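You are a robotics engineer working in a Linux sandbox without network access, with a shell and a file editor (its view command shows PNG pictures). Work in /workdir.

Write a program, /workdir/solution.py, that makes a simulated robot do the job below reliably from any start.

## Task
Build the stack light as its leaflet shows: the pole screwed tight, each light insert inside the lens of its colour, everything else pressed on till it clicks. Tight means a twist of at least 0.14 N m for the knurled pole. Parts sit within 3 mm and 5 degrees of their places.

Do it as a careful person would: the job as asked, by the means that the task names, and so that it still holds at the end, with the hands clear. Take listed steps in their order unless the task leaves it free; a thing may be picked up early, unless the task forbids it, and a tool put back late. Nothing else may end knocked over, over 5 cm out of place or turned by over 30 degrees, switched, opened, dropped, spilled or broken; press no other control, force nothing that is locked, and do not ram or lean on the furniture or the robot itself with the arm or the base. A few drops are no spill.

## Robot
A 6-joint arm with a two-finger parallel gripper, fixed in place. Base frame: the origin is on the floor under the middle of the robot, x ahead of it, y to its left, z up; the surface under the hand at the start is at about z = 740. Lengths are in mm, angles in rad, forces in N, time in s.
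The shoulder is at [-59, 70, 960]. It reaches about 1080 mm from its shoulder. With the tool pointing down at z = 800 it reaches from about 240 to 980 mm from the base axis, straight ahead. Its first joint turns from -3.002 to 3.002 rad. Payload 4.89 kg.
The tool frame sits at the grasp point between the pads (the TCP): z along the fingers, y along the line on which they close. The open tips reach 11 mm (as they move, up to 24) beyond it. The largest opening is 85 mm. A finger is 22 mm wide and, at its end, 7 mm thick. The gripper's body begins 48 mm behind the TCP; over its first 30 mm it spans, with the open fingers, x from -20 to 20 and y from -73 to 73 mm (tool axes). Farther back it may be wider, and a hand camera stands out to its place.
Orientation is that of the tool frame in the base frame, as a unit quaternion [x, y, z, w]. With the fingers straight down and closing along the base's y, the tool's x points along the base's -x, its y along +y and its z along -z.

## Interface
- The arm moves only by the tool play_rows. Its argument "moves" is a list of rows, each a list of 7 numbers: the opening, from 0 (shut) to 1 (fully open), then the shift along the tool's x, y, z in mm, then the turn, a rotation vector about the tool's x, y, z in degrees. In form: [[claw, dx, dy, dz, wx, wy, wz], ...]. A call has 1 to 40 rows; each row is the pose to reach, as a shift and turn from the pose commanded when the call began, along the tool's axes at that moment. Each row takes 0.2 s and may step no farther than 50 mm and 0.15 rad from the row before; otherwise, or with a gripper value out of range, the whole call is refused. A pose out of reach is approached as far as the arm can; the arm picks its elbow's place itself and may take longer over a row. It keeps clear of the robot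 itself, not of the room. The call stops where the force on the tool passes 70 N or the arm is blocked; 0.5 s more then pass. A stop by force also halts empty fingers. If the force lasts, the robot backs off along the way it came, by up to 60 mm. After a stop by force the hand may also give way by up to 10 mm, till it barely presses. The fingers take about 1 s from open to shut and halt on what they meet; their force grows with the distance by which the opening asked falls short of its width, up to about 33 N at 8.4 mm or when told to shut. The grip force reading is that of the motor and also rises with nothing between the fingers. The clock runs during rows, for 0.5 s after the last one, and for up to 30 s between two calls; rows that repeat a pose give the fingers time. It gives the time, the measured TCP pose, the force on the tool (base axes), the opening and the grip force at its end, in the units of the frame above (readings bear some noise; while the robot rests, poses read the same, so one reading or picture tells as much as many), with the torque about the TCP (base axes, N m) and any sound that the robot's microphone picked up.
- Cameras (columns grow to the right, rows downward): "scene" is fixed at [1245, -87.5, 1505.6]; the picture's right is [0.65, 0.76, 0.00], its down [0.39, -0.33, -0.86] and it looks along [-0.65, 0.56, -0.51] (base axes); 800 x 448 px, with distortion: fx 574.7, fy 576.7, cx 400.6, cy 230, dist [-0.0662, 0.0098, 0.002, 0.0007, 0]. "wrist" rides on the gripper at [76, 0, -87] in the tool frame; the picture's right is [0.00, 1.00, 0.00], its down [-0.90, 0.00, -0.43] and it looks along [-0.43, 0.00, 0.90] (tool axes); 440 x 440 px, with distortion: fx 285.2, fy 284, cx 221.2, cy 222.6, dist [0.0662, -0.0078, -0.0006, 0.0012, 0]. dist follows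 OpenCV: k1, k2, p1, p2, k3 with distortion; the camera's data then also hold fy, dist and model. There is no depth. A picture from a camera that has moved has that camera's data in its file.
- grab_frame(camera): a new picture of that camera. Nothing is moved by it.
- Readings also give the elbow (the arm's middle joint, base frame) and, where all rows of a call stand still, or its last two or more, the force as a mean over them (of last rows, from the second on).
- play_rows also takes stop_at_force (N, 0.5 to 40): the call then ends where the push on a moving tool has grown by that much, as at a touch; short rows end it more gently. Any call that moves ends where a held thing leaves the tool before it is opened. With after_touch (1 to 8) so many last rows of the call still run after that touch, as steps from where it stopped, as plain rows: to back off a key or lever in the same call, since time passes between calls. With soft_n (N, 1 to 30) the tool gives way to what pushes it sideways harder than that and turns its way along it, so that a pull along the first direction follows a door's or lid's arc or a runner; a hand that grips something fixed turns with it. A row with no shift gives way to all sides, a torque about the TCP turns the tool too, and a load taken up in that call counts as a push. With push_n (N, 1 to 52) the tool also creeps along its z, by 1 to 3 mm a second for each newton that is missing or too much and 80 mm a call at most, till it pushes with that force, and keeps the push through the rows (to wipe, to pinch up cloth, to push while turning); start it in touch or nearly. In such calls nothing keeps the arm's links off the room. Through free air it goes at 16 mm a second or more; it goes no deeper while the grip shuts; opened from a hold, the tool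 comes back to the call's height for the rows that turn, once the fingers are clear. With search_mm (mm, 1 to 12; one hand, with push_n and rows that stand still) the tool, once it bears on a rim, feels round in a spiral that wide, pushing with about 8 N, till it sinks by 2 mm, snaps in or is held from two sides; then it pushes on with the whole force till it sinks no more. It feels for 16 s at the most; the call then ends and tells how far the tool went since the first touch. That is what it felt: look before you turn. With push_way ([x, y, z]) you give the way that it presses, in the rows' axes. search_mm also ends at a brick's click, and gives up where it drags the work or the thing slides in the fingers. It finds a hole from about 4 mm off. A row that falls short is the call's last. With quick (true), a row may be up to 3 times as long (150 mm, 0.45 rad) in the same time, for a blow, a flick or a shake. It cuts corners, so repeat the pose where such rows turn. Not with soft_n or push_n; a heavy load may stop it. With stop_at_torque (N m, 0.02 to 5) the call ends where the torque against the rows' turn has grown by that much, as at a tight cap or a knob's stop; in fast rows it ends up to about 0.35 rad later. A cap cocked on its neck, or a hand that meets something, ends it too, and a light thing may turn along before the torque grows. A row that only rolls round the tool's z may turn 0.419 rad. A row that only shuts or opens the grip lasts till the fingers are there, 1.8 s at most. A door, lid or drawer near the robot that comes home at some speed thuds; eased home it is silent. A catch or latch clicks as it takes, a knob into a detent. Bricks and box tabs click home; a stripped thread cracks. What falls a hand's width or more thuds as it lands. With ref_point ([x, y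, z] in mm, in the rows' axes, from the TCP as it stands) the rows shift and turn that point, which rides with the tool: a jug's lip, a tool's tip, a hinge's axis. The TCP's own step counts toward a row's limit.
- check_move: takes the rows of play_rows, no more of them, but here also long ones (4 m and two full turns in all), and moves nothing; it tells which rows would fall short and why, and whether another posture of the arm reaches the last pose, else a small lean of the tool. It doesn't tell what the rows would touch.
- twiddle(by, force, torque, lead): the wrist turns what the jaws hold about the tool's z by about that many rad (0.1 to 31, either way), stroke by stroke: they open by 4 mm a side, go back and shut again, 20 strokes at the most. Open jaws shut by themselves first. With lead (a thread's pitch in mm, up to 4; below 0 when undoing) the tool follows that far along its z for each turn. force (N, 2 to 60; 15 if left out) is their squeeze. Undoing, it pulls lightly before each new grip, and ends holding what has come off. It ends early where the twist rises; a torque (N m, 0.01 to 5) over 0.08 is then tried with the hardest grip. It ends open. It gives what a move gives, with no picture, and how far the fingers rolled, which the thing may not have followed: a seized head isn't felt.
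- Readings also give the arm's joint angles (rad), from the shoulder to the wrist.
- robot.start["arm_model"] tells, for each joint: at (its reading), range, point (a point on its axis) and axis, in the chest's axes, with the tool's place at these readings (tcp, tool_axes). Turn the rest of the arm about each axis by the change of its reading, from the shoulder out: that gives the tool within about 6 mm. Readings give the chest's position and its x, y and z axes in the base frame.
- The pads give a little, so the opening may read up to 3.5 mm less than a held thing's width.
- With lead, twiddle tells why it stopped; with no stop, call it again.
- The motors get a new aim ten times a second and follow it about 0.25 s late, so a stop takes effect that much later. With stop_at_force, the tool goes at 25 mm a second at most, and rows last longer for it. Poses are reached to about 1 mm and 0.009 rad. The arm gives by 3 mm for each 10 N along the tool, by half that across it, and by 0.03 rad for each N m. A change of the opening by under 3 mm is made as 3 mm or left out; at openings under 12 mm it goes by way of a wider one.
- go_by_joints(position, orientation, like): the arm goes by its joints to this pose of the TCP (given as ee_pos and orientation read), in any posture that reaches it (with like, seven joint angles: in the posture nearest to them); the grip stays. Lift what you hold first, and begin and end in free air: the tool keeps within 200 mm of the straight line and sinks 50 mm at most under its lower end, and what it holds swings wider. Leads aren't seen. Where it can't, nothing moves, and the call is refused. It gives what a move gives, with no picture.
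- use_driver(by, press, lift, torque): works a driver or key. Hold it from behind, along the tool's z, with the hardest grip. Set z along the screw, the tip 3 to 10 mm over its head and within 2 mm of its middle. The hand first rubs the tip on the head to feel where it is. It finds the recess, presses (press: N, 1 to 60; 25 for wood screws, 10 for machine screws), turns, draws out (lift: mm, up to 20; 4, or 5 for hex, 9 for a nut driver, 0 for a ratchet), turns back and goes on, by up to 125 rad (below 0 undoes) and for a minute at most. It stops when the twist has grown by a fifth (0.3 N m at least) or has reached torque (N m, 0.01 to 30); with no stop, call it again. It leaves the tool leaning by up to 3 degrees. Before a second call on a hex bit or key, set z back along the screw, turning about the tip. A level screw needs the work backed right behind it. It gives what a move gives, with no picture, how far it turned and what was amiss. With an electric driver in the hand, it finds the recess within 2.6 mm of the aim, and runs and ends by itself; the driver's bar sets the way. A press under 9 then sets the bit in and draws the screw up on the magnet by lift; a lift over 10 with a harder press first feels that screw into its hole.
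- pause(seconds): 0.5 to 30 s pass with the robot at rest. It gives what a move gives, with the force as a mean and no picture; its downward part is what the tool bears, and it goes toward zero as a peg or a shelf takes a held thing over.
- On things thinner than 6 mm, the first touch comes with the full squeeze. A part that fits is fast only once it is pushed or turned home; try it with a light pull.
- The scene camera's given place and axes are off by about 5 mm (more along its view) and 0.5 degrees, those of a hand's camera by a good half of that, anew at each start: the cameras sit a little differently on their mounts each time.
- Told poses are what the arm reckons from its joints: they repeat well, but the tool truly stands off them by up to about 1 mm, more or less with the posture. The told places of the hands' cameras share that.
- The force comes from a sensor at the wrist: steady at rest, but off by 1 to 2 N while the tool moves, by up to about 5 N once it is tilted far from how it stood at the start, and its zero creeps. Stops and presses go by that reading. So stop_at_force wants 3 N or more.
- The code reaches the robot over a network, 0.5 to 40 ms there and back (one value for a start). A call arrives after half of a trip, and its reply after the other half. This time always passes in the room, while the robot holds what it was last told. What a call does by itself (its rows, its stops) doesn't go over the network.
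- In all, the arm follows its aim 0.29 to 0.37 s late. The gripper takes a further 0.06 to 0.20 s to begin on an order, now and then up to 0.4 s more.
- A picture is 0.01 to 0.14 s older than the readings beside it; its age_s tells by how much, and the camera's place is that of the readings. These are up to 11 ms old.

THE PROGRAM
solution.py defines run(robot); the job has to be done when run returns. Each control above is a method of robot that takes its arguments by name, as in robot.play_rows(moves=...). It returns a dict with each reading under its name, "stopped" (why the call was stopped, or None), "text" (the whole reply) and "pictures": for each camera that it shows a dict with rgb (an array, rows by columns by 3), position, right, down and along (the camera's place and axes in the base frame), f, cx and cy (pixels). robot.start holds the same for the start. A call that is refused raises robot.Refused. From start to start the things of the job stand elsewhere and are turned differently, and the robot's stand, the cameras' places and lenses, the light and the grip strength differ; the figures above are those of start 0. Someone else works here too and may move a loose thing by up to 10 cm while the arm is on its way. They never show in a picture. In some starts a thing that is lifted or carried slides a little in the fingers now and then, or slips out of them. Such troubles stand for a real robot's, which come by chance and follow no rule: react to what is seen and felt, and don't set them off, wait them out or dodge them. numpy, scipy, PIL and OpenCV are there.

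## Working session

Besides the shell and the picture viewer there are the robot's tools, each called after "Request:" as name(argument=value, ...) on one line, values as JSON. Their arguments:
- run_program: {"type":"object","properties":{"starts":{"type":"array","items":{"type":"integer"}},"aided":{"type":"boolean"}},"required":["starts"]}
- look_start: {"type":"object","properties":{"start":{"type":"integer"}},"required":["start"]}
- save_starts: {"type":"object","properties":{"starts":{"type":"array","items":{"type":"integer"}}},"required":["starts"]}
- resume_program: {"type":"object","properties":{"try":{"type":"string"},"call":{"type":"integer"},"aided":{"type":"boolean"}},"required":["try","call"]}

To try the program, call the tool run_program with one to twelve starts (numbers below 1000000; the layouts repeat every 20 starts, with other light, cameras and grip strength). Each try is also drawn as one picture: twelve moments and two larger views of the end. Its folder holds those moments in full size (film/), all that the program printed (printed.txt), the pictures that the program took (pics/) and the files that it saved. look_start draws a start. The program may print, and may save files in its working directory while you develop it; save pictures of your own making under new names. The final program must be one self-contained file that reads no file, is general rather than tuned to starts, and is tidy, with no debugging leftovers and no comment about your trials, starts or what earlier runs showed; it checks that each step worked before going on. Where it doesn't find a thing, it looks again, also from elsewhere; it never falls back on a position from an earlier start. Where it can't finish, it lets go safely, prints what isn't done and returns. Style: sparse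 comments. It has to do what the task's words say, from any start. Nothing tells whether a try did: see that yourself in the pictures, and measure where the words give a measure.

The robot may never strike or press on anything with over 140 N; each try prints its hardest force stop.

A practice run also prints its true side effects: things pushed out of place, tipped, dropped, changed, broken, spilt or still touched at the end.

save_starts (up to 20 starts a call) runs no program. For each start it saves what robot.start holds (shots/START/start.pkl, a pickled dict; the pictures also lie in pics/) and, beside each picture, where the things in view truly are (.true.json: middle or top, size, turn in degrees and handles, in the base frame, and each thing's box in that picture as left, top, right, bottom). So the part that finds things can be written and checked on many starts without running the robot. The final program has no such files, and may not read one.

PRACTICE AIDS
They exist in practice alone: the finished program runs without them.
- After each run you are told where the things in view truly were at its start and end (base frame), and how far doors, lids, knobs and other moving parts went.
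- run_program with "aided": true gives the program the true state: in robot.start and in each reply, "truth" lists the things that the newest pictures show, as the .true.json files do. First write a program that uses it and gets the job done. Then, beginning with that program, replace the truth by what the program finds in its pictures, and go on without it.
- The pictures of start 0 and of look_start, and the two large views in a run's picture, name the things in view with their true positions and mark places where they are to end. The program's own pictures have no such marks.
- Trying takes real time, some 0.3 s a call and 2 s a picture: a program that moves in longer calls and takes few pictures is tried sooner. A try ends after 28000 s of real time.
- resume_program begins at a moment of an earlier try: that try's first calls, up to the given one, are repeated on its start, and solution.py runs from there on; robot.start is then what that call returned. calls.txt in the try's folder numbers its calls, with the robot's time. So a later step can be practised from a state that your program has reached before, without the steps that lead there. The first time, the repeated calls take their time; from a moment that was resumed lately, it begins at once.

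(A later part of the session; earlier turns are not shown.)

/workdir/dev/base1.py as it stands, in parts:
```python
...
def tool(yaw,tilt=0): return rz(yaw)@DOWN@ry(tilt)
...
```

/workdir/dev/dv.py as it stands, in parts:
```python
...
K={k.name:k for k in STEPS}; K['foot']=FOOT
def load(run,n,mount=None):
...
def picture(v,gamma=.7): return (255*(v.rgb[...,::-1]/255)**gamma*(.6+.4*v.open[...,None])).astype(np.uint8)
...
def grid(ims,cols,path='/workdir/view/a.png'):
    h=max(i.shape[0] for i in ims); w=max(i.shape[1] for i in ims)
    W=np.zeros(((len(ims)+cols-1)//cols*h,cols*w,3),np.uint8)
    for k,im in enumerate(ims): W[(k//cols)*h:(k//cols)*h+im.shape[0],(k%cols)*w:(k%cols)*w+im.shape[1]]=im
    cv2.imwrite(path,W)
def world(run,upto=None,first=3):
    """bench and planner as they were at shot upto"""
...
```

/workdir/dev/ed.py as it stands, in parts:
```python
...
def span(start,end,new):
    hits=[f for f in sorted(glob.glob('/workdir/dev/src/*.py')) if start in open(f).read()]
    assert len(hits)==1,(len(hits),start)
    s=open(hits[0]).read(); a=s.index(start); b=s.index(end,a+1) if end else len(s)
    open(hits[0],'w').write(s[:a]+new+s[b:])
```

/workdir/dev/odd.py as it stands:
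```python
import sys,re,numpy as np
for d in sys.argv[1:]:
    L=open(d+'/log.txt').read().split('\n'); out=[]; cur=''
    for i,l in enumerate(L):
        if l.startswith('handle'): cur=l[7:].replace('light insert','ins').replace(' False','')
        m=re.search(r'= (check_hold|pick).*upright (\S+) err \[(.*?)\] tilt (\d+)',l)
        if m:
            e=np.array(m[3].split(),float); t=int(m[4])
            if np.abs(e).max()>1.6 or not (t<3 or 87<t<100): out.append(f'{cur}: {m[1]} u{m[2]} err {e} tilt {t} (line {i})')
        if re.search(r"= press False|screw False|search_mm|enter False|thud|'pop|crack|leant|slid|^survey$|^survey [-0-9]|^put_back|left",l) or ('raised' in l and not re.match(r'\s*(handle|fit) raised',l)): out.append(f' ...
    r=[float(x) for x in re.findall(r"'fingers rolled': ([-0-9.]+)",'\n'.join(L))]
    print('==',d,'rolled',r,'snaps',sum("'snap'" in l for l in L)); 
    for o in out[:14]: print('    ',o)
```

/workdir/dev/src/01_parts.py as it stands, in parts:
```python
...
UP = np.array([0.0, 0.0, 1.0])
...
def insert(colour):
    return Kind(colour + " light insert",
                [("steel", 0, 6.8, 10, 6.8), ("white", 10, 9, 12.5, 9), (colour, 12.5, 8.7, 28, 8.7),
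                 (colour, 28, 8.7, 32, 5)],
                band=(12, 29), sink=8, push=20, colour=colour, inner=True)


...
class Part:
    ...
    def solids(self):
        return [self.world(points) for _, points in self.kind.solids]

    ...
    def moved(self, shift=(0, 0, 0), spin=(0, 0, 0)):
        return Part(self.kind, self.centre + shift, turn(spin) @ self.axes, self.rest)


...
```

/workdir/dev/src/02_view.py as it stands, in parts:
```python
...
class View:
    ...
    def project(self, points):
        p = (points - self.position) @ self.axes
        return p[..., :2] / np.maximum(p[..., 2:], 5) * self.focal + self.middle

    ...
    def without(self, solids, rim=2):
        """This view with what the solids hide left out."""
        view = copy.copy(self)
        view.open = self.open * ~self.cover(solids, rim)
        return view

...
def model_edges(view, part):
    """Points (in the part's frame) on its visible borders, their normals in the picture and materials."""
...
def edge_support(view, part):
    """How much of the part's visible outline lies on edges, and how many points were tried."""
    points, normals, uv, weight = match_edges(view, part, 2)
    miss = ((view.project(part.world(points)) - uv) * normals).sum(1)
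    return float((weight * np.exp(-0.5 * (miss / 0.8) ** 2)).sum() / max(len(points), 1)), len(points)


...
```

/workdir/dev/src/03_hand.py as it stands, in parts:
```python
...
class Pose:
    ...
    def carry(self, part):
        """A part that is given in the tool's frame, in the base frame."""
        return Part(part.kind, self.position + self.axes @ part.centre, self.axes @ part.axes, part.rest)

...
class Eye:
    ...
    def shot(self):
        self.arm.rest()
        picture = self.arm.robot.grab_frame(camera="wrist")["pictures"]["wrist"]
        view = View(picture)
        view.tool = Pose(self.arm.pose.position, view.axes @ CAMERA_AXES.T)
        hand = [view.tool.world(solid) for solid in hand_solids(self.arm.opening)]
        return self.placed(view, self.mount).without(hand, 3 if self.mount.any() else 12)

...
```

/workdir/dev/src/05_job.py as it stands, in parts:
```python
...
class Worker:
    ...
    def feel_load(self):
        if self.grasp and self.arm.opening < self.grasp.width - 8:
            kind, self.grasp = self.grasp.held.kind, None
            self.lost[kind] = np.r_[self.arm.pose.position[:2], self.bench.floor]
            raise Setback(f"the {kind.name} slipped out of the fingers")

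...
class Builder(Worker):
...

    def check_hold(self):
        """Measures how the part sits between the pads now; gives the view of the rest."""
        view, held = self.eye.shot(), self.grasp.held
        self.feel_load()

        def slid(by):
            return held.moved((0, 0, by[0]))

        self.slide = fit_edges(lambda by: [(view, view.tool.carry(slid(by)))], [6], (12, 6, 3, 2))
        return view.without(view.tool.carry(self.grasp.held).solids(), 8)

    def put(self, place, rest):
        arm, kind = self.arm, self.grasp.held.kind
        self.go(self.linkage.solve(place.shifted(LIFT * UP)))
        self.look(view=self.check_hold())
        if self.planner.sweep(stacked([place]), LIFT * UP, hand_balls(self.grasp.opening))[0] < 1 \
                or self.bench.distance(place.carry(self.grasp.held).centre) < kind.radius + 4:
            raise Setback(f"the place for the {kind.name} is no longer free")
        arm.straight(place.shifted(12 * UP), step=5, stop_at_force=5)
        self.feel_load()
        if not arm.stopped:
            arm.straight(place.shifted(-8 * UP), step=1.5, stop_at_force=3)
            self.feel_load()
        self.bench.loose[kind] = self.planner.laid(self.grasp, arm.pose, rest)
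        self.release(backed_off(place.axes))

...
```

View /workdir/view/a.png

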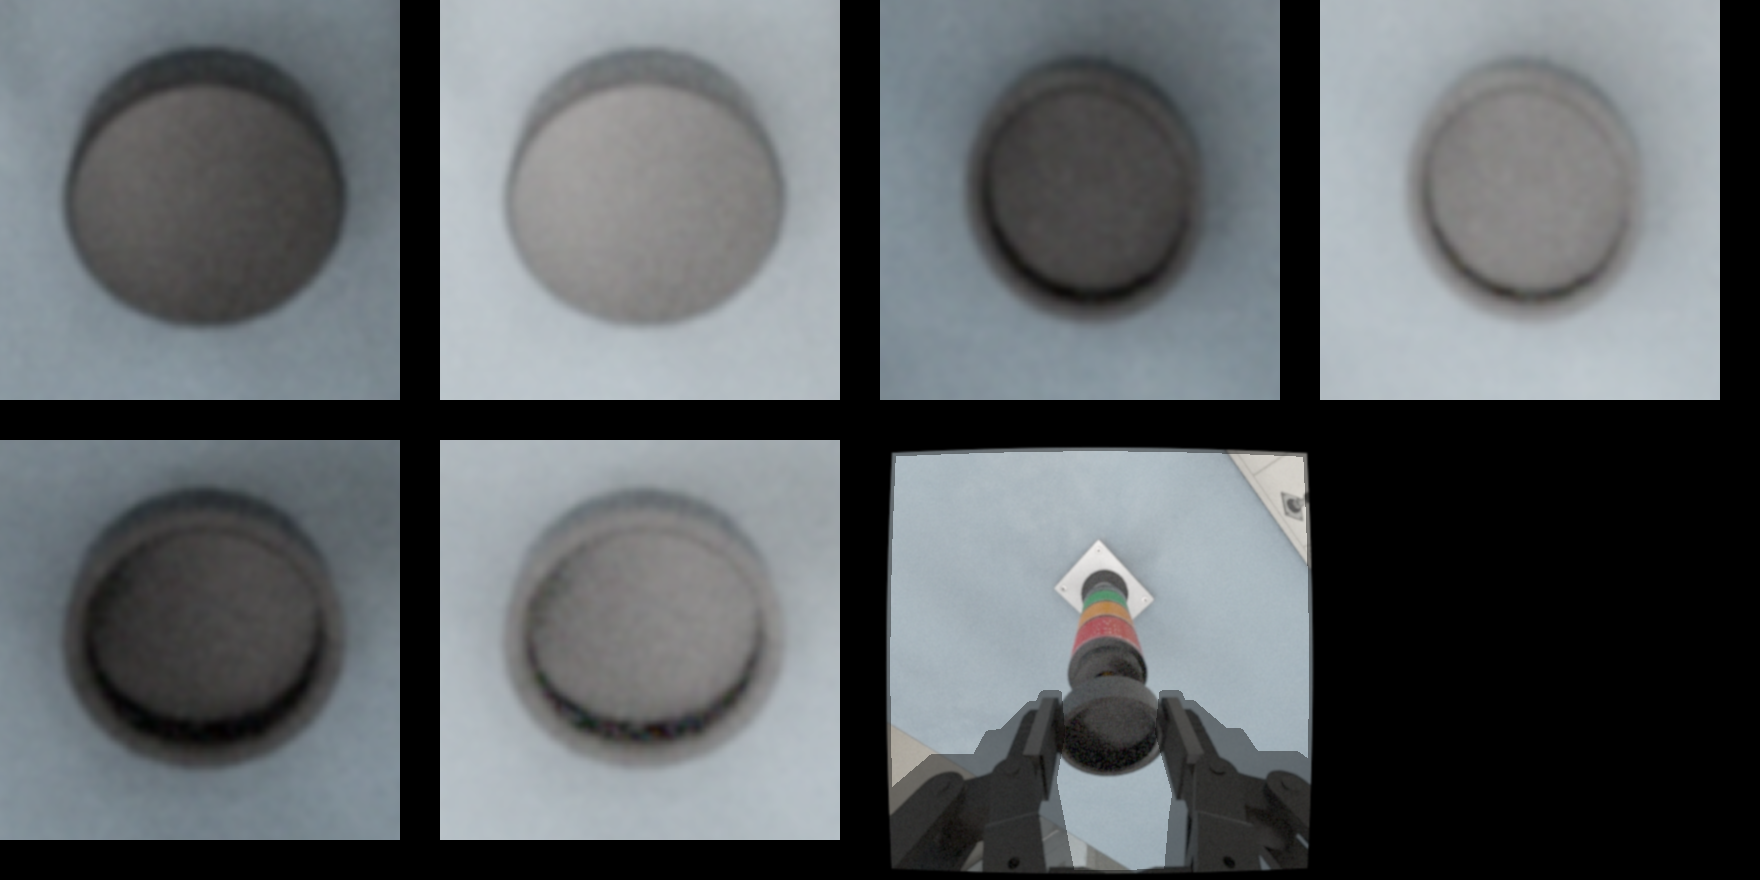

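```bash
cd /workdir; grep -n "#52[12] " runs/016_start17/log.txt | cut -c1-700; for d in runs/016_start1[1-6]; do echo $d; awk '/^enter top cover/{f=1} f' $d/log.txt | grep -E "^enter|push_n|stop_at_force': 4" | cut -c1-135; done
```

```text
950:   #521 rows8 {'push_n': 8, 'search_mm': 4} t 1016.5 p [422.8 575.9 996. ] F [-0.6 -1.   7.2] M [0.11, -0.14, 0.0] w 46.0 32.6 stopped in row 8: it sank and bears again, or is held from two sides;  {'the tool went since the first touch': [1.8, -0.3, -0.3], 'heard': 'pop', 'stopped in row 8': 'it sank and bears again, or is held from two sides; the commanded pose is now the measured one'}
951:   #522 rows8 {'push_n': 1} t 1018.7 p [422.7 576.  996. ] F [-0.4 -0.5  0.8] M [0.09, -0.09, 0.01] w 46.0 32.2  {'heard': 'snap'}
runs/016_start11
enter top cover P[ 574.7 -320.6  986.7] h-75 t0.00
   #394 rows13 {'stop_at_force': 4} t 780.9 p [ 575.  -320.7  988.6] F [0.9 1.5 1.4] M [-0.09, 0.12, 0.01] w 45.6 34.5 stopped in row 1
   #400 rows9 {'stop_at_force': 4} t 790.0 p [ 575.  -320.6 1004.6] F [0.1 0.5 0.5] M [-0.03, 0.02, 0.02] w 0.0 28.4 stopped in row 7: 
   #401 rows8 {'push_n': 30} t 792.3 p [ 575.3 -321.  1003.1] F [-0.6  1.3 24.2] M [0.15, 0.11, 0.01] w 0.0 25.2  {'heard': 'snap'}
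   #402 rows8 {'push_n': 1} t 794.5 p [ 575.  -320.6 1003.3] F [0.2 0.5 5.2] M [0.02, 0.08, 0.0] w 0.0 25.3  
runs/016_start12
enter top cover P[471.2 674.4 986.4] h-60 t0.00
   #357 rows13 {'stop_at_force': 4} t 713.6 p [471.  674.7 988.2] F [-0.2  0.7  0.8] M [-0.08, -0.03, -0.03] w 45.5 37.2 stopped in row
   #363 rows10 {'stop_at_force': 4} t 723.5 p [ 471.6  673.9 1004.2] F [-0.4  0.7  0.8] M [-0.1, -0.06, -0.01] w 0.0 27.5 stopped in ro
   #364 rows8 {'push_n': 30} t 725.7 p [ 471.6  673.8 1002.9] F [-0.6 -0.3 23.4] M [-0.19, -0.04, -0.01] w 0.0 27.9  {'heard': 'snap'}
   #365 rows8 {'push_n': 1} t 728.0 p [ 471.2  673.9 1003.2] F [-0.3  0.2  5.4] M [-0.07, -0.03, -0.03] w 0.0 30.4  
runs/016_start13
enter top cover P[370.2 725.2 986.6] h-90 t0.00
   #404 rows13 {'stop_at_force': 4} t 797.0 p [369.9 725.5 988.5] F [-0.6  0.4  0.4] M [-0.09, -0.1, -0.04] w 45.6 29.2 stopped in row 
   #410 rows10 {'stop_at_force': 4} t 807.0 p [ 369.8  724.8 1004.4] F [-0.2  0.3  0. ] M [-0.08, -0.06, 0.0] w 0.0 23.6 stopped in row
   #411 rows8 {'push_n': 30} t 809.2 p [ 371.   725.3 1003.4] F [-1.  -0.9 23.8] M [-0.13, -0.05, -0.02] w 0.0 20.4  {'heard': 'snap'}
   #412 rows8 {'push_n': 1} t 811.5 p [ 370.6  724.9 1003.6] F [-0.6  0.2  5.5] M [-0.07, 0.01, -0.02] w 0.0 23.8  
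runs/016_start14
enter top cover P[320.6 675.5 986.3] h75 t-0.00
   #374 rows13 {'stop_at_force': 4} t 764.9 p [320.8 674.8 988.2] F [-0.2  0.5  1.4] M [-0.13, 0.0, 0.0] w 45.5 37.2 stopped in row 11:
   #380 rows9 {'stop_at_force': 4} t 775.0 p [ 320.   675.6 1005.1] F [0.4 0.  0.7] M [0.0, 0.05, 0.01] w 0.0 29.6 stopped in row 8: th
   #381 rows8 {'push_n': 30} t 777.3 p [ 320.3  676.  1003.5] F [-0.6 -1.3 24. ] M [-0.28, 0.18, 0.0] w 0.0 29.1  {'heard': 'snap'}
   #382 rows8 {'push_n': 1} t 779.6 p [ 320.3  675.5 1003.7] F [ 0.2 -0.2  5.8] M [-0.05, 0.14, 0.0] w 0.0 29.4  
runs/016_start15
enter top cover P[269.7 574.6 986.7] h30 t-0.00
   #398 rows13 {'stop_at_force': 4} t 780.1 p [269.7 574.3 988.5] F [-0.5 -0.6  0.3] M [0.08, -0.09, 0.04] w 45.6 28.6 stopped in row 1
   #404 rows9 {'stop_at_force': 4} t 789.5 p [ 270.5  575.4 1004.8] F [0.2 0.  0.5] M [-0.01, 0.05, 0.05] w 0.0 18.7 stopped in row 7: 
   #405 rows8 {'push_n': 30} t 791.7 p [ 270.8  575.5 1003. ] F [-2.3 -2.2 24.6] M [0.0, 0.04, 0.02] w 0.0 18.8  {'heard': 'snap'}
   #406 rows8 {'push_n': 1} t 794.0 p [ 270.6  575.3 1003.3] F [-0.7 -1.1  5.2] M [0.03, -0.06, 0.02] w 0.0 23.7  
runs/016_start16
enter top cover P[320.4 724.7 987.1] h-60 t0.00
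enter top cover P[320.4 725.1 986.6] h30 t0.00
   #543 rows13 {'stop_at_force': 4} t 1069.2 p [319.8 724.6 989.8] F [ 0.3 -0.5  1.9] M [0.05, 0.02, 0.01] w 45.5 37.3 stopped in row 1
   #549 rows10 {'stop_at_force': 4} t 1078.6 p [ 320.3  725.1 1005.8] F [ 1.3 -1.   2.1] M [0.15, 0.17, 0.02] w 0.0 30.5 stopped in row
   #550 rows8 {'push_n': 30} t 1080.8 p [ 320.5  725.5 1003.2] F [-0.2 -2.  23.3] M [-0.11, 0.15, 0.01] w 0.0 28.2  {'heard': 'snap'}
   #551 rows8 {'push_n': 1} t 1083.0 p [ 320.4  725.3 1003.4] F [ 0.5 -0.7  5.1] M [0.05, 0.08, 0.02] w 0.0 30.9  
```

```bash
cd /workdir; python dev/odd.py runs/016_* | cut -c1-230
```

```text
== runs/016_start11 rolled [17.802, 0.681] snaps 8
     orange ins: pick raised Setback('the fingers did not get the orange light insert') (line 397)
== runs/016_start12 rolled [18.797] snaps 8
     terminal base: #95 rows8 {'push_n': 8, 'search_mm': 4} t 236.8 p [470.5 673.6 833.3] F [-1.4 -1.5  6.3] M [-0.09, -0.02, -0.04] w 45.5 36.8 stopped in row 8: it sank (line 133)
== runs/016_start13 rolled [17.802, 0.681] snaps 8
     top cover: pick raised Setback('the fingers did not get the top cover') (line 689)
== runs/016_start14 rolled [18.151, 0.576] snaps 8
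     knurled pole: pick u0.1 err [ 0.2 -0.2 15.9] tilt 0 (line 76)
     knurled pole: check_hold u0.1 err [-0.   0.3 15.4] tilt 0 (line 81)
     knurled pole: #68 rows8 {'push_n': 8, 'search_mm': 4} t 125.0 p [320.2 674.8 828.7] F [-0.6 -2.   7.4] M [0.0, -0.07, 0.01] w 21.5 38.5 stopped in row 8: it sank an (line 86)
     knurled pole: #70 rows8 {'push_n': 8, 'search_mm': 8} t 132.3 p [320.  674.6 828.7] F [-1.4 -0.8  7.3] M [0.08, -0.09, -0.02] w 21.5 39.2 stopped in row 8: it sank  (line 88)
     knurled pole: = enter False  [0.0s] (line 90)
     knurled pole: mount raised Setback('the knurled pole did not go in') (line 92)
     knurled pole: put_back (line 94)
     knurled pole: check_hold u0.1 err [ 1.   0.5 16.3] tilt 1 (line 99)
     top cover: check_hold u-0.2 err [ 0.6  0.1 -0.5] tilt 4 (line 660)
== runs/016_start15 rolled [18.483] snaps 8
     green ins: #161 rows7  t 354.4 p [361.3 423.2 844.1] F [ 1.9 -0.4  1.1] M [-0.03, 0.08, 0.07] w 0.0 23.4 stopped in row 5: the held thing left the tool; the comm (line 263)
     green ins: put raised Setback('the green light insert slipped out of the fingers') (line 264)
== runs/016_start16 rolled [18.675, 0.017] snaps 8
     knurled pole: #61 rows7  t 111.9 p [140.6 702.4 838.8] F [ 3.9  2.7 -0.4] M [-0.17, 0.2, -0.21] w 0.0 19.8 stopped in row 7: the held thing left the tool; the comma (line 74)
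     knurled pole: pick raised Setback('the knurled pole slipped out of the fingers') (line 75)
     terminal base: #128 rows8 {'push_n': 8, 'search_mm': 4} t 310.4 p [320.1 724.5 833.2] F [ 0.2 -2.   7.2] M [-0.02, 0.15, 0.0] w 45.5 37.3 stopped in row 8: it sank a (line 194)
     green lens: #218 rows8 {'push_n': 8, 'search_mm': 4} t 470.3 p [320.3 725.1 870.6] F [ 0.5 -0.8  5.7] M [-0.03, 0.15, 0.0] w 45.5 36.2 stopped in row 8: it sank a (line 362)
     orange ins: #257 rows14 {'stop_at_force': 5} t 543.6 p [148.  697.9 802.5] F [3.5 0.6 1.8] M [0.11, 0.45, -0.24] w 0.0 28.4 stopped in row 9: the held thing left  (line 437)
     orange ins: put raised Setback('the orange light insert slipped out of the fingers') (line 439)
     orange lens: #331 rows7  t 678.6 p [ 407.   588.6 1030.3] F [0.6 0.9 0.5] M [-0.13, 0.06, 0.0] w 32.6 1.8 stopped in row 7: the held thing left the tool; the comma (line 578)
     orange lens: mount raised Setback('the orange lens slipped out of the fingers') (line 579)
     red lens: check_hold u0.0 err [-0.2  0.1 24. ] tilt 0 (line 796)
     red lens: #449 rows8 {'push_n': 8, 'search_mm': 4} t 903.4 p [321.  724.3 978.5] F [-0.2 -0.4  8.1] M [0.01, 0.09, 0.01] w 45.5 38.1  {'the tool went since the  (line 801)
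     red lens: #451 rows8 {'push_n': 8, 'search_mm': 8} t 922.8 p [318.8 724.  977.7] F [-0.3  0.5  8.1] M [-0.04, 0.11, 0.02] w 45.5 37.8  {'the tool went since the (line 803)
     red lens: = enter False  [0.1s] (line 805)
     red lens: mount raised Setback('the red lens did not go in') (line 807)
     red lens: put_back (line 809)
== runs/016_start17 rolled [16.93, 1.833] snaps 8
     knurled pole: #60 rows7  t 104.7 p [587.4 484.8 842.6] F [-0.5  0.1 -0.9] M [0.02, -0.16, 0.01] w 0.0 20.2 stopped in row 7: the held thing left the tool; the comma (line 73)
     knurled pole: pick raised Setback('the knurled pole slipped out of the fingers') (line 74)
     knurled pole: pick u-0.2 err [-0.4  0.1 10.1] tilt 0 (line 128)
     knurled pole: check_hold u-0.2 err [0.4 0.2 9.8] tilt 1 (line 134)
     knurled pole: #95 rows8 {'push_n': 8, 'search_mm': 4} t 169.8 p [419.9 575.3 822.4] F [-1.3 -2.2  7.6] M [0.05, -0.02, -0.01] w 21.6 32.5 stopped in row 8: it sank  (line 139)
     knurled pole: #97 rows8 {'push_n': 8, 'search_mm': 8} t 178.0 p [419.9 575.2 822.2] F [-0.2 -0.6  7.6] M [0.03, -0.04, 0.0] w 21.6 32.9 stopped in row 8: it sank an (line 141)
     knurled pole: = enter False  [0.0s] (line 143)
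     knurled pole: mount raised Setback('the knurled pole did not go in') (line 145)
     knurled pole: put_back (line 147)
     knurled pole: check_hold u-0.2 err [0.6 0.9 9.7] tilt 0 (line 152)
     terminal base: check_hold u-0.0 err [0.3 0.8 4.5] tilt 1 (line 225)
     green ins: #180 rows7  t 405.9 p [405. 569. 914.] F [ 0.4 -0.4  0.1] M [0.06, 0.01, 0.0] w 0.0 26.6 stopped in row 6: the held thing left the tool; the commanded (line 300)
     green ins: mount raised Setback('the green light insert slipped out of the fingers') (line 302)
     green ins: #231 rows8 {'push_n': 8, 'search_mm': 4} t 502.3 p [420.8 574.3 876.3] F [-1.  -1.2  7.2] M [0.07, 0.01, -0.01] w 17.6 32.9 stopped in row 8: it sank  (line 399)
== runs/016_start18 rolled [17.453, 1.588] snaps 8
     orange ins: check_hold u46.6 err [-0.2  2.1  3.4] tilt 90 (line 331)
     orange ins: check_hold u57.5 err [-1.8  0.5 -0.3] tilt 1 (line 363)
     orange ins: #239 rows8 {'push_n': 8, 'search_mm': 4} t 541.7 p [419.4 723.7 918.4] F [-0.6 -0.4  7.7] M [0.22, -0.04, -0.01] w 17.6 28.9 stopped in row 8: it sank (line 403)
     red ins: #300 rows7  t 661.0 p [254.5 718.7 843.1] F [ 0.9 -0.8 -1.6] M [-0.04, -0.05, -0.17] w 0.0 23.7 stopped in row 7: the held thing left the tool; the co (line 518)
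     red ins: pick raised Setback('the red light insert slipped out of the fingers') (line 519)
     red lens: pick u48.9 err [-2.3 -0.   0.6] tilt 0 (line 591)
     red lens: check_hold u48.9 err [-1.7 -0.1  0.3] tilt 0 (line 597)
== runs/016_start19 rolled [16.93, 1.798] snaps 8
     green lens: #213 rows8 {'push_n': 8, 'search_mm': 4} t 475.5 p [369.5 624.4 870.5] F [-1.1 -1.6  6.7] M [0.03, 0.06, 0.0] w 45.5 35.9 stopped in row 8: it sank an (line 356)
== runs/016_start5 rolled [18.448] snaps 10
     green ins True: #46 rows20  t 83.7 p [270.8 520.7 838.4] F [0.4 0.1 0.9] M [0.02, 0.14, -0.01] w 0.0 25.7 stopped in row 8: the held thing left the tool; the commande (line 46)
     green ins True: put raised Setback('the green light insert slipped out of the fingers') (line 48)
     knurled pole: check_hold u58.2 err [-2.7  1.8  0.5] tilt 7 (line 109)
     green ins: check_hold u-26.7 err [-0.9  0.8  1.8] tilt 90 (line 229)
     green ins: #162 rows20  t 373.0 p [198.4 458.8 829.7] F [ 1.5  1.  -1. ] M [-0.04, 0.13, 0.16] w 0.0 26.1 stopped in row 13: the held thing left the tool; the co (line 261)
     green ins: put raised Setback('the green light insert slipped out of the fingers') (line 263)
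     green ins: #173 rows7  t 391.4 p [129.9 443.1 839.6] F [-1.2  1.6  0.4] M [-0.12, -0.04, 0.2] w 0.0 26.3 stopped in row 6: the held thing left the tool; the comm (line 284)
     green ins: pick raised Setback('the green light insert slipped out of the fingers') (line 286)
     green lens: check_hold u-0.0 err [-1.2  0.3  5.7] tilt 0 (line 391)
     red ins: pick u57.5 err [-2.   0.1 -0.6] tilt 90 (line 596)
     red lens: pick u0.0 err [-0.5  1.5  7.3] tilt 1 (line 674)
     red lens: check_hold u0.0 err [-0.6  1.5  7.8] tilt 1 (line 680)
     red lens: #387 rows8 {'push_n': 8, 'search_mm': 4} t 777.0 p [370.4 573.3 962.5] F [ 1.9 -0.6  7.2] M [-0.1, 0.02, -0.01] w 45.6 31.3 stopped in row 8: it sank  (line 687)
     top cover: #415 rows8 {'push_n': 8, 'search_mm': 4} t 827.6 p [370.9 575.8 988.2] F [ 0.5 -0.6  6.1] M [-0.08, 0.11, 0.0] w 45.9 31.6 stopped in row 8: it sank a (line 737)
```

```bash
cd /workdir; grep -h -E "= check_hold" runs/01[3-6]_*/log.txt | python -c "
import sys,re,numpy as np
R=[]
for l in sys.stdin:
    m=re.search(r'sl\[(.*?)\] upright (\S+) err \[(.*?)\] tilt (\d+)',l)
    if m:
        s=np.array(m[1].split(),float); e=np.array(m[3].split(),float)
        if len(s)==1: R.append((s[0],float(m[2]),*e,int(m[4])))
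R=np.array(R); print(len(R))
for r in R:
    if abs(r[0])>1.5 or np.abs(r[2:5]).max()>1.6: print(r)
"; ls runs | tail -40 | tr '\n' ' '
```

```text
177
[ 1.1  0.1 -0.   0.3 15.4  0. ]
[ 1.3  0.1  1.   0.5 16.3  1. ]
[  1.6 -41.7  -0.7  -0.4   1.4   1. ]
[ 2.1 57.4  0.7 -0.5 -0.4  2. ]
[-0.2  0.  -0.2  0.1 24.   0. ]
[ 3.8  0.  -0.1 -0.2 23.2  1. ]
[ 0.9  0.  -0.1  0.1 23.   1. ]
[ 3.7  0.   0.4 -0.1 22.9  2. ]
[ 4.3  0.   0.2 -0.5  3.8  0. ]
[ 7.3  0.  -0.4  0.4  8.1  1. ]
[ 2.5 58.1 -0.   0.4  1.6  0. ]
[ 6.9 -0.2  0.4  0.2  9.8  1. ]
[-6.1 -0.2  0.6  0.9  9.7  0. ]
[ 5.2 -0.   0.3  0.8  4.5  1. ]
[ -4.3  -0.2  -0.8   0.7  -2.4 173. ]
[ 1.3 46.6 -0.2  2.1  3.4 90. ]
[-0.7 57.5 -1.8  0.5 -0.3  1. ]
[ 0.3 48.9 -1.7 -0.1  0.3  0. ]
[-2.5 58.2 -2.7  1.8  0.5  7. ]
[  1.5 -26.7  -0.9   0.8   1.8  90. ]
[ 4.9 -0.  -1.2  0.3  5.7  0. ]
[-2.2 57.3 -1.   1.5  0.8  0. ]
[ 7.7  0.  -0.6  1.5  7.8  1. ]
005_start1 006_start0 007_start0 008_start20 008_start21 008_start22 008_start23 008_start24 008_start25 008_start26 008_start27 008_start28 008_start29 009_start23 010_start0 011_start0 012_start0 013_start0 013_start1 013_start2 013_start3 014_start10 014_start3 014_start4 014_start5 014_start6 014_start7 014_start8 014_start9 015_start8 016_start11 016_start12 016_start13 016_start14 016_start15 016_start16 016_start17 016_start18 016_start19 016_start5 
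```

```bash
cd /workdir; cat > dev/t_slide.py <<'E'
import sys; sys.path.insert(0,'/workdir/dev')
from dv import *
import os
def nm(k): return {'terminal base':'black terminal base','top cover':'black top cover'}.get(k.name,k.name)
def data(pat):
    out=[]
    for d in sorted(glob.glob('/workdir/runs/'+pat)):
        for f in sorted(glob.glob(d+'/shot*.pkl')):
            s=pickle.load(open(f,'rb'))
            if s['held'] and s['truth']:
                t=[x for x in s['truth'] if x['name']==nm(K[s['held'][0]])]
                if t:
                    n=int(f[-7:-4]); out.append((d,n,np.array(t[0]['centre']),t[0]['tilt']))
    return out
if __name__=='__main__':
    D=data('01[3-6]_*'); pickle.dump(D,open('/workdir/dev/held.pkl','wb')); print(len(D))
    ims=[]
    for d,n,c,tilt in D:
        v=load(d,n); p=v.tool.carry(v.held); e=p.centre-c
        if abs(e[2])>3 and len(ims)<15:
            print(d[-11:],n,p.kind.name,e,tilt)
            im=picture(v,.6)
            for q,col in ((p,(255,0,255)),(p.moved(-e[2]*UP),(0,255,0))):
                for u in v.project(q.world(model_edges(v,q)[0])): cv2.circle(im,(int(u[0]),int(u[1])),0,col,-1)
            ims.append(cv2.resize(im[150:400,100:340],None,fx=1.5,fy=1.5))
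    grid(ims,5)
E
python dev/t_slide.py
```

```text
355
/014_start5 29 green lens [-0.67  0.9   3.1 ] 0
/014_start5 46 red lens [-0.47  0.82  5.2 ] 0
016_start14 17 knurled pole [-0.05  0.33 15.4 ] 0
016_start14 18 knurled pole [ 0.95  0.54 16.3 ] 1
016_start16 61 red lens [-0.16  0.05 24.  ] 0
016_start16 62 red lens [-0.08 -0.16 23.2 ] 1
016_start16 63 red lens [-0.12  0.13 23.  ] 1
016_start16 64 red lens [ 0.42 -0.09 22.9 ] 2
016_start16 66 red lens [ 0.21 -0.46  3.8 ] 0
016_start16 68 top cover [-0.39  0.43  8.1 ] 1
016_start17 21 knurled pole [0.43 0.18 9.8 ] 1
016_start17 22 knurled pole [0.59 0.91 9.7 ] 0
016_start17 26 terminal base [0.31 0.84 4.5 ] 1
016_start18 29 orange light insert [-0.19  2.05  3.45] 90
/016_start5 36 green lens [-1.16  0.29  5.7 ] 0
```

View /workdir/view/a.png

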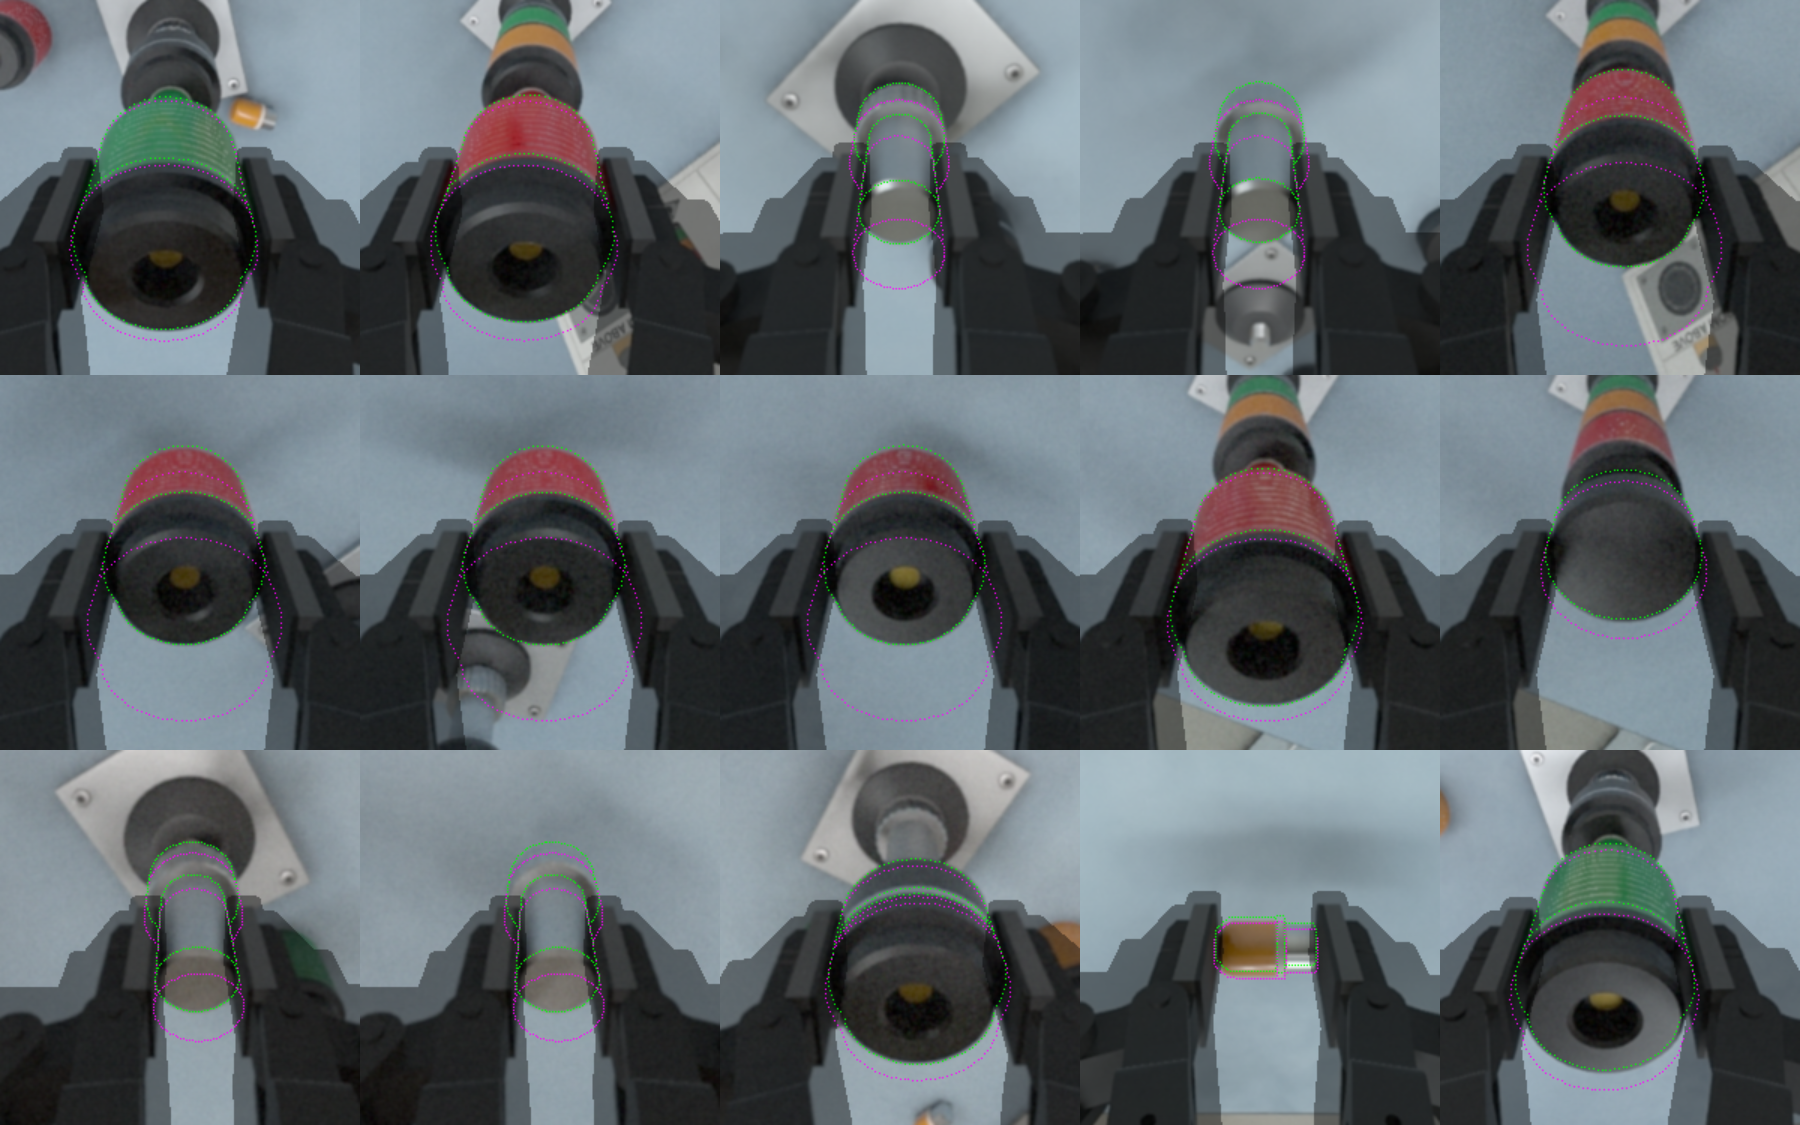

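```bash
cd /workdir; cat > dev/t_slide2.py <<'E'
import sys; sys.path.insert(0,'/workdir/dev')
from dv import *
D=pickle.load(open('/workdir/dev/held.pkl','rb'))
R=[]
for d,n,c,tilt in D:
    v=load(d,n); p=v.tool.carry(v.held); e=p.centre-c
    S=np.arange(-3,32.,0.7)
    sup=np.array([edge_support(v,p.moved(-s*UP)) for s in S])
    R.append((d,n,p.kind.name,e,abs(v.tool.axes[2,2]),S,sup))
pickle.dump(R,open('/tmp/sl.pkl','wb'))
E
time python dev/t_slide2.py; python - <<'E'
import pickle,numpy as np
np.set_printoptions(suppress=True,precision=2,linewidth=200)
R=pickle.load(open('/tmp/sl.pkl','rb'))
for d,n,k,e,vz,S,sup in R:
    sc=sup[:,0]; b=sc.argmax(); far=np.abs(S-S[b])>4
    if abs(S[b]-e[2])>1.6 or e[2]>3 or sc[far].max()>0.8*sc[b]: print(d[-11:],n,k[:12],'true',e,'vz %.2f'%vz,'best %.1f %.2f n%d'%(S[b],sc[b],sup[b,1]),'2nd %.1f %.2f'%(S[far][sc[far].argmax()],sc[far].max()),'at0 %.2f'%sc[np.abs(S)<1.5].max())
E
```

```text
/013_start0 15 red light in true [0.19 0.36 0.1 ] vz 1.00 best 3.3 0.27 n97 2nd 7.5 0.18 at0 0.25
/013_start3 17 knurled pole true [-0.33 -0.94 -0.46] vz 0.52 best 1.2 0.51 n93 2nd -3.0 0.18 at0 0.51
014_start10 33 orange light true [-0.65 -0.07 -0.1 ] vz 1.00 best 1.2 0.29 n62 2nd 6.8 0.24 at0 0.29
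/014_start5 15 green light  true [-1.    0.03  0.28] vz 1.00 best 2.6 0.30 n102 2nd -1.6 0.19 at0 0.25
/014_start5 25 green light  true [-1.19  0.54  0.83] vz 0.54 best 1.2 0.46 n52 2nd 5.4 0.37 at0 0.46
/014_start5 29 green lens true [-0.67  0.9   3.1 ] vz 1.00 best 2.6 0.56 n106 2nd 10.3 0.14 at0 0.35
/014_start5 31 orange light true [-0.74  0.94 -0.34] vz 0.84 best 1.9 0.61 n68 2nd 22.2 0.39 at0 0.60
/014_start5 33 orange light true [-1.25  1.71  0.7 ] vz 0.54 best 0.5 0.39 n54 2nd 4.7 0.32 at0 0.39
/014_start5 40 red light in true [-2.07  0.24  0.03] vz 1.00 best -1.6 0.72 n69 2nd 6.8 0.17 at0 0.63
/014_start5 46 red lens true [-0.47  0.82  5.2 ] vz 1.00 best 5.4 0.63 n115 2nd 9.6 0.15 at0 0.06
/014_start6 17 knurled pole true [-0.38  0.28  0.47] vz 0.53 best -1.6 0.67 n95 2nd 9.6 0.19 at0 0.58
/014_start6 38 red light in true [-0.75 -0.11 -0.5 ] vz 1.00 best 1.2 0.60 n68 2nd 6.8 0.21 at0 0.60
/014_start7 44 red light in true [-0.69  0.05 -0.32] vz 0.84 best -3.0 0.46 n66 2nd 15.2 0.30 at0 0.30
016_start13 29 orange light true [-0.54  0.14  0.17] vz 0.96 best 1.9 0.46 n73 2nd -2.3 0.25 at0 0.46
016_start13 45 red lens true [ 0.05 -0.38  0.73] vz 0.84 best -0.9 0.68 n63 2nd 4.0 0.39 at0 0.68
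016_start14 17 knurled pole true [-0.05  0.33 15.4 ] vz 1.00 best 15.9 0.61 n127 2nd 1.2 0.32 at0 0.32
016_start14 18 knurled pole true [ 0.95  0.54 16.3 ] vz 1.00 best 15.9 0.55 n127 2nd 11.7 0.27 at0 0.23
016_start15 36 orange light true [-0.21  0.12  0.11] vz 0.54 best 0.5 0.34 n56 2nd 4.7 0.30 at0 0.34
016_start15 42 red light in true [ 0.13 -0.07 -0.32] vz 0.84 best 1.2 0.64 n75 2nd -3.0 0.51 at0 0.64
016_start16 61 red lens true [-0.16  0.05 24.  ] vz 1.00 best 24.3 0.73 n135 2nd 28.5 0.18 at0 0.09
016_start16 62 red lens true [-0.08 -0.16 23.2 ] vz 1.00 best 22.9 0.71 n135 2nd 18.7 0.22 at0 0.04
016_start16 63 red lens true [-0.12  0.13 23.  ] vz 1.00 best 22.9 0.66 n135 2nd 18.7 0.22 at0 0.07
016_start16 64 red lens true [ 0.42 -0.09 22.9 ] vz 1.00 best 22.9 0.64 n134 2nd 18.7 0.21 at0 0.02
016_start16 66 red lens true [ 0.21 -0.46  3.8 ] vz 1.00 best 4.0 0.63 n112 2nd 11.7 0.20 at0 0.06
016_start16 68 top cover true [-0.39  0.43  8.1 ] vz 1.00 best 7.5 0.54 n81 2nd 30.6 0.17 at0 0.08
016_start17 21 knurled pole true [0.43 0.18 9.8 ] vz 1.00 best 9.6 0.52 n117 2nd 20.1 0.21 at0 0.08
016_start17 22 knurled pole true [0.59 0.91 9.7 ] vz 1.00 best 9.6 0.35 n117 2nd 20.8 0.10 at0 0.03
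016_start17 26 terminal bas true [0.31 0.84 4.5 ] vz 1.00 best 5.4 0.71 n152 2nd 25.0 0.22 at0 0.05
016_start17 66 top cover true [-0.74  0.67 -2.4 ] vz 1.00 best 31.3 0.14 n114 2nd 22.9 0.10 at0 0.06
016_start18 29 orange light true [-0.19  2.05  3.45] vz 1.00 best 1.2 0.62 n93 2nd 6.1 0.44 at0 0.62
016_start18 37 red light in true [-0.16 -0.6   0.8 ] vz 0.84 best 2.6 0.62 n65 2nd -1.6 0.45 at0 0.58
/016_start5 19 knurled pole true [-2.72  1.74  0.53] vz 0.53 best 3.3 0.45 n86 2nd -0.9 0.24 at0 0.36
/016_start5 36 green lens true [-1.16  0.29  5.7 ] vz 1.00 best 4.7 0.61 n114 2nd 12.4 0.20 at0 0.07
/016_start5 40 orange light true [-0.93  1.54  0.75] vz 0.54 best 1.2 0.42 n53 2nd 5.4 0.34 at0 0.42
/016_start5 51 red lens true [-0.62  1.46  7.8 ] vz 1.00 best 7.5 0.59 n119 2nd 11.7 0.17 at0 0.06
real	0m40.783s
user	0m41.775s
sys	0m0.656s
```

```bash
cd /workdir; cat dev/ed.py; python - <<'E'
import sys; sys.path.insert(0,'dev')
from ed import *
span('    def check_hold(self):','    def put(self, place, rest):','''    def check_hold(self):
        """Measures how far the part has slid down between the pads; gives the view of everything else."""
        view, held = self.eye.shot(), self.grasp.held
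        self.feel_load()
        slides = np.arange(-1.4, 32, 0.7)
        poses = [held.moved(-slide * UP @ self.arm.pose.axes) for slide in slides]
        support = np.array([edge_support(view, view.tool.carry(pose))[0] for pose in poses])
        if support.max() > max(0.25, 1.3 * support[slides < 1.5].max()):
            self.grasp.held = poses[support.argmax()]
        return view.without(view.tool.carry(self.grasp.held).solids(), 8)

''')
E
grep -n "def check_hold" -A14 dev/src/05_job.py
```

```text
import glob
def sub(old,new,count=1):
    hits=[f for f in sorted(glob.glob('/workdir/dev/src/*.py'))+['/workdir/dev/hooks.py'] if old in open(f).read()]
    assert len(hits)==1,(len(hits),old[:80])
    s=open(hits[0]).read(); assert count==0 or s.count(old)==count,(s.count(old),old[:80])
    open(hits[0],'w').write(s.replace(old,new))
def span(start,end,new):
    hits=[f for f in sorted(glob.glob('/workdir/dev/src/*.py')) if start in open(f).read()]
    assert len(hits)==1,(len(hits),start)
    s=open(hits[0]).read(); a=s.index(start); b=s.index(end,a+1) if end else len(s)
    open(hits[0],'w').write(s[:a]+new+s[b:])
251:    def check_hold(self):
252-        """Measures how far the part has slid down between the pads; gives the view of everything else."""
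253-        view, held = self.eye.shot(), self.grasp.held
254-        self.feel_load()
255-        slides = np.arange(-1.4, 32, 0.7)
256-        poses = [held.moved(-slide * UP @ self.arm.pose.axes) for slide in slides]
257-        support = np.array([edge_support(view, view.tool.carry(pose))[0] for pose in poses])
258-        if support.max() > max(0.25, 1.3 * support[slides < 1.5].max()):
259-            self.grasp.held = poses[support.argmax()]
260-        return view.without(view.tool.carry(self.grasp.held).solids(), 8)
261-
262-    def put(self, place, rest):
263-        arm, kind = self.arm, self.grasp.held.kind
264-        self.go(self.linkage.solve(place.shifted(LIFT * UP)))
265-        self.look(view=self.check_hold())
```

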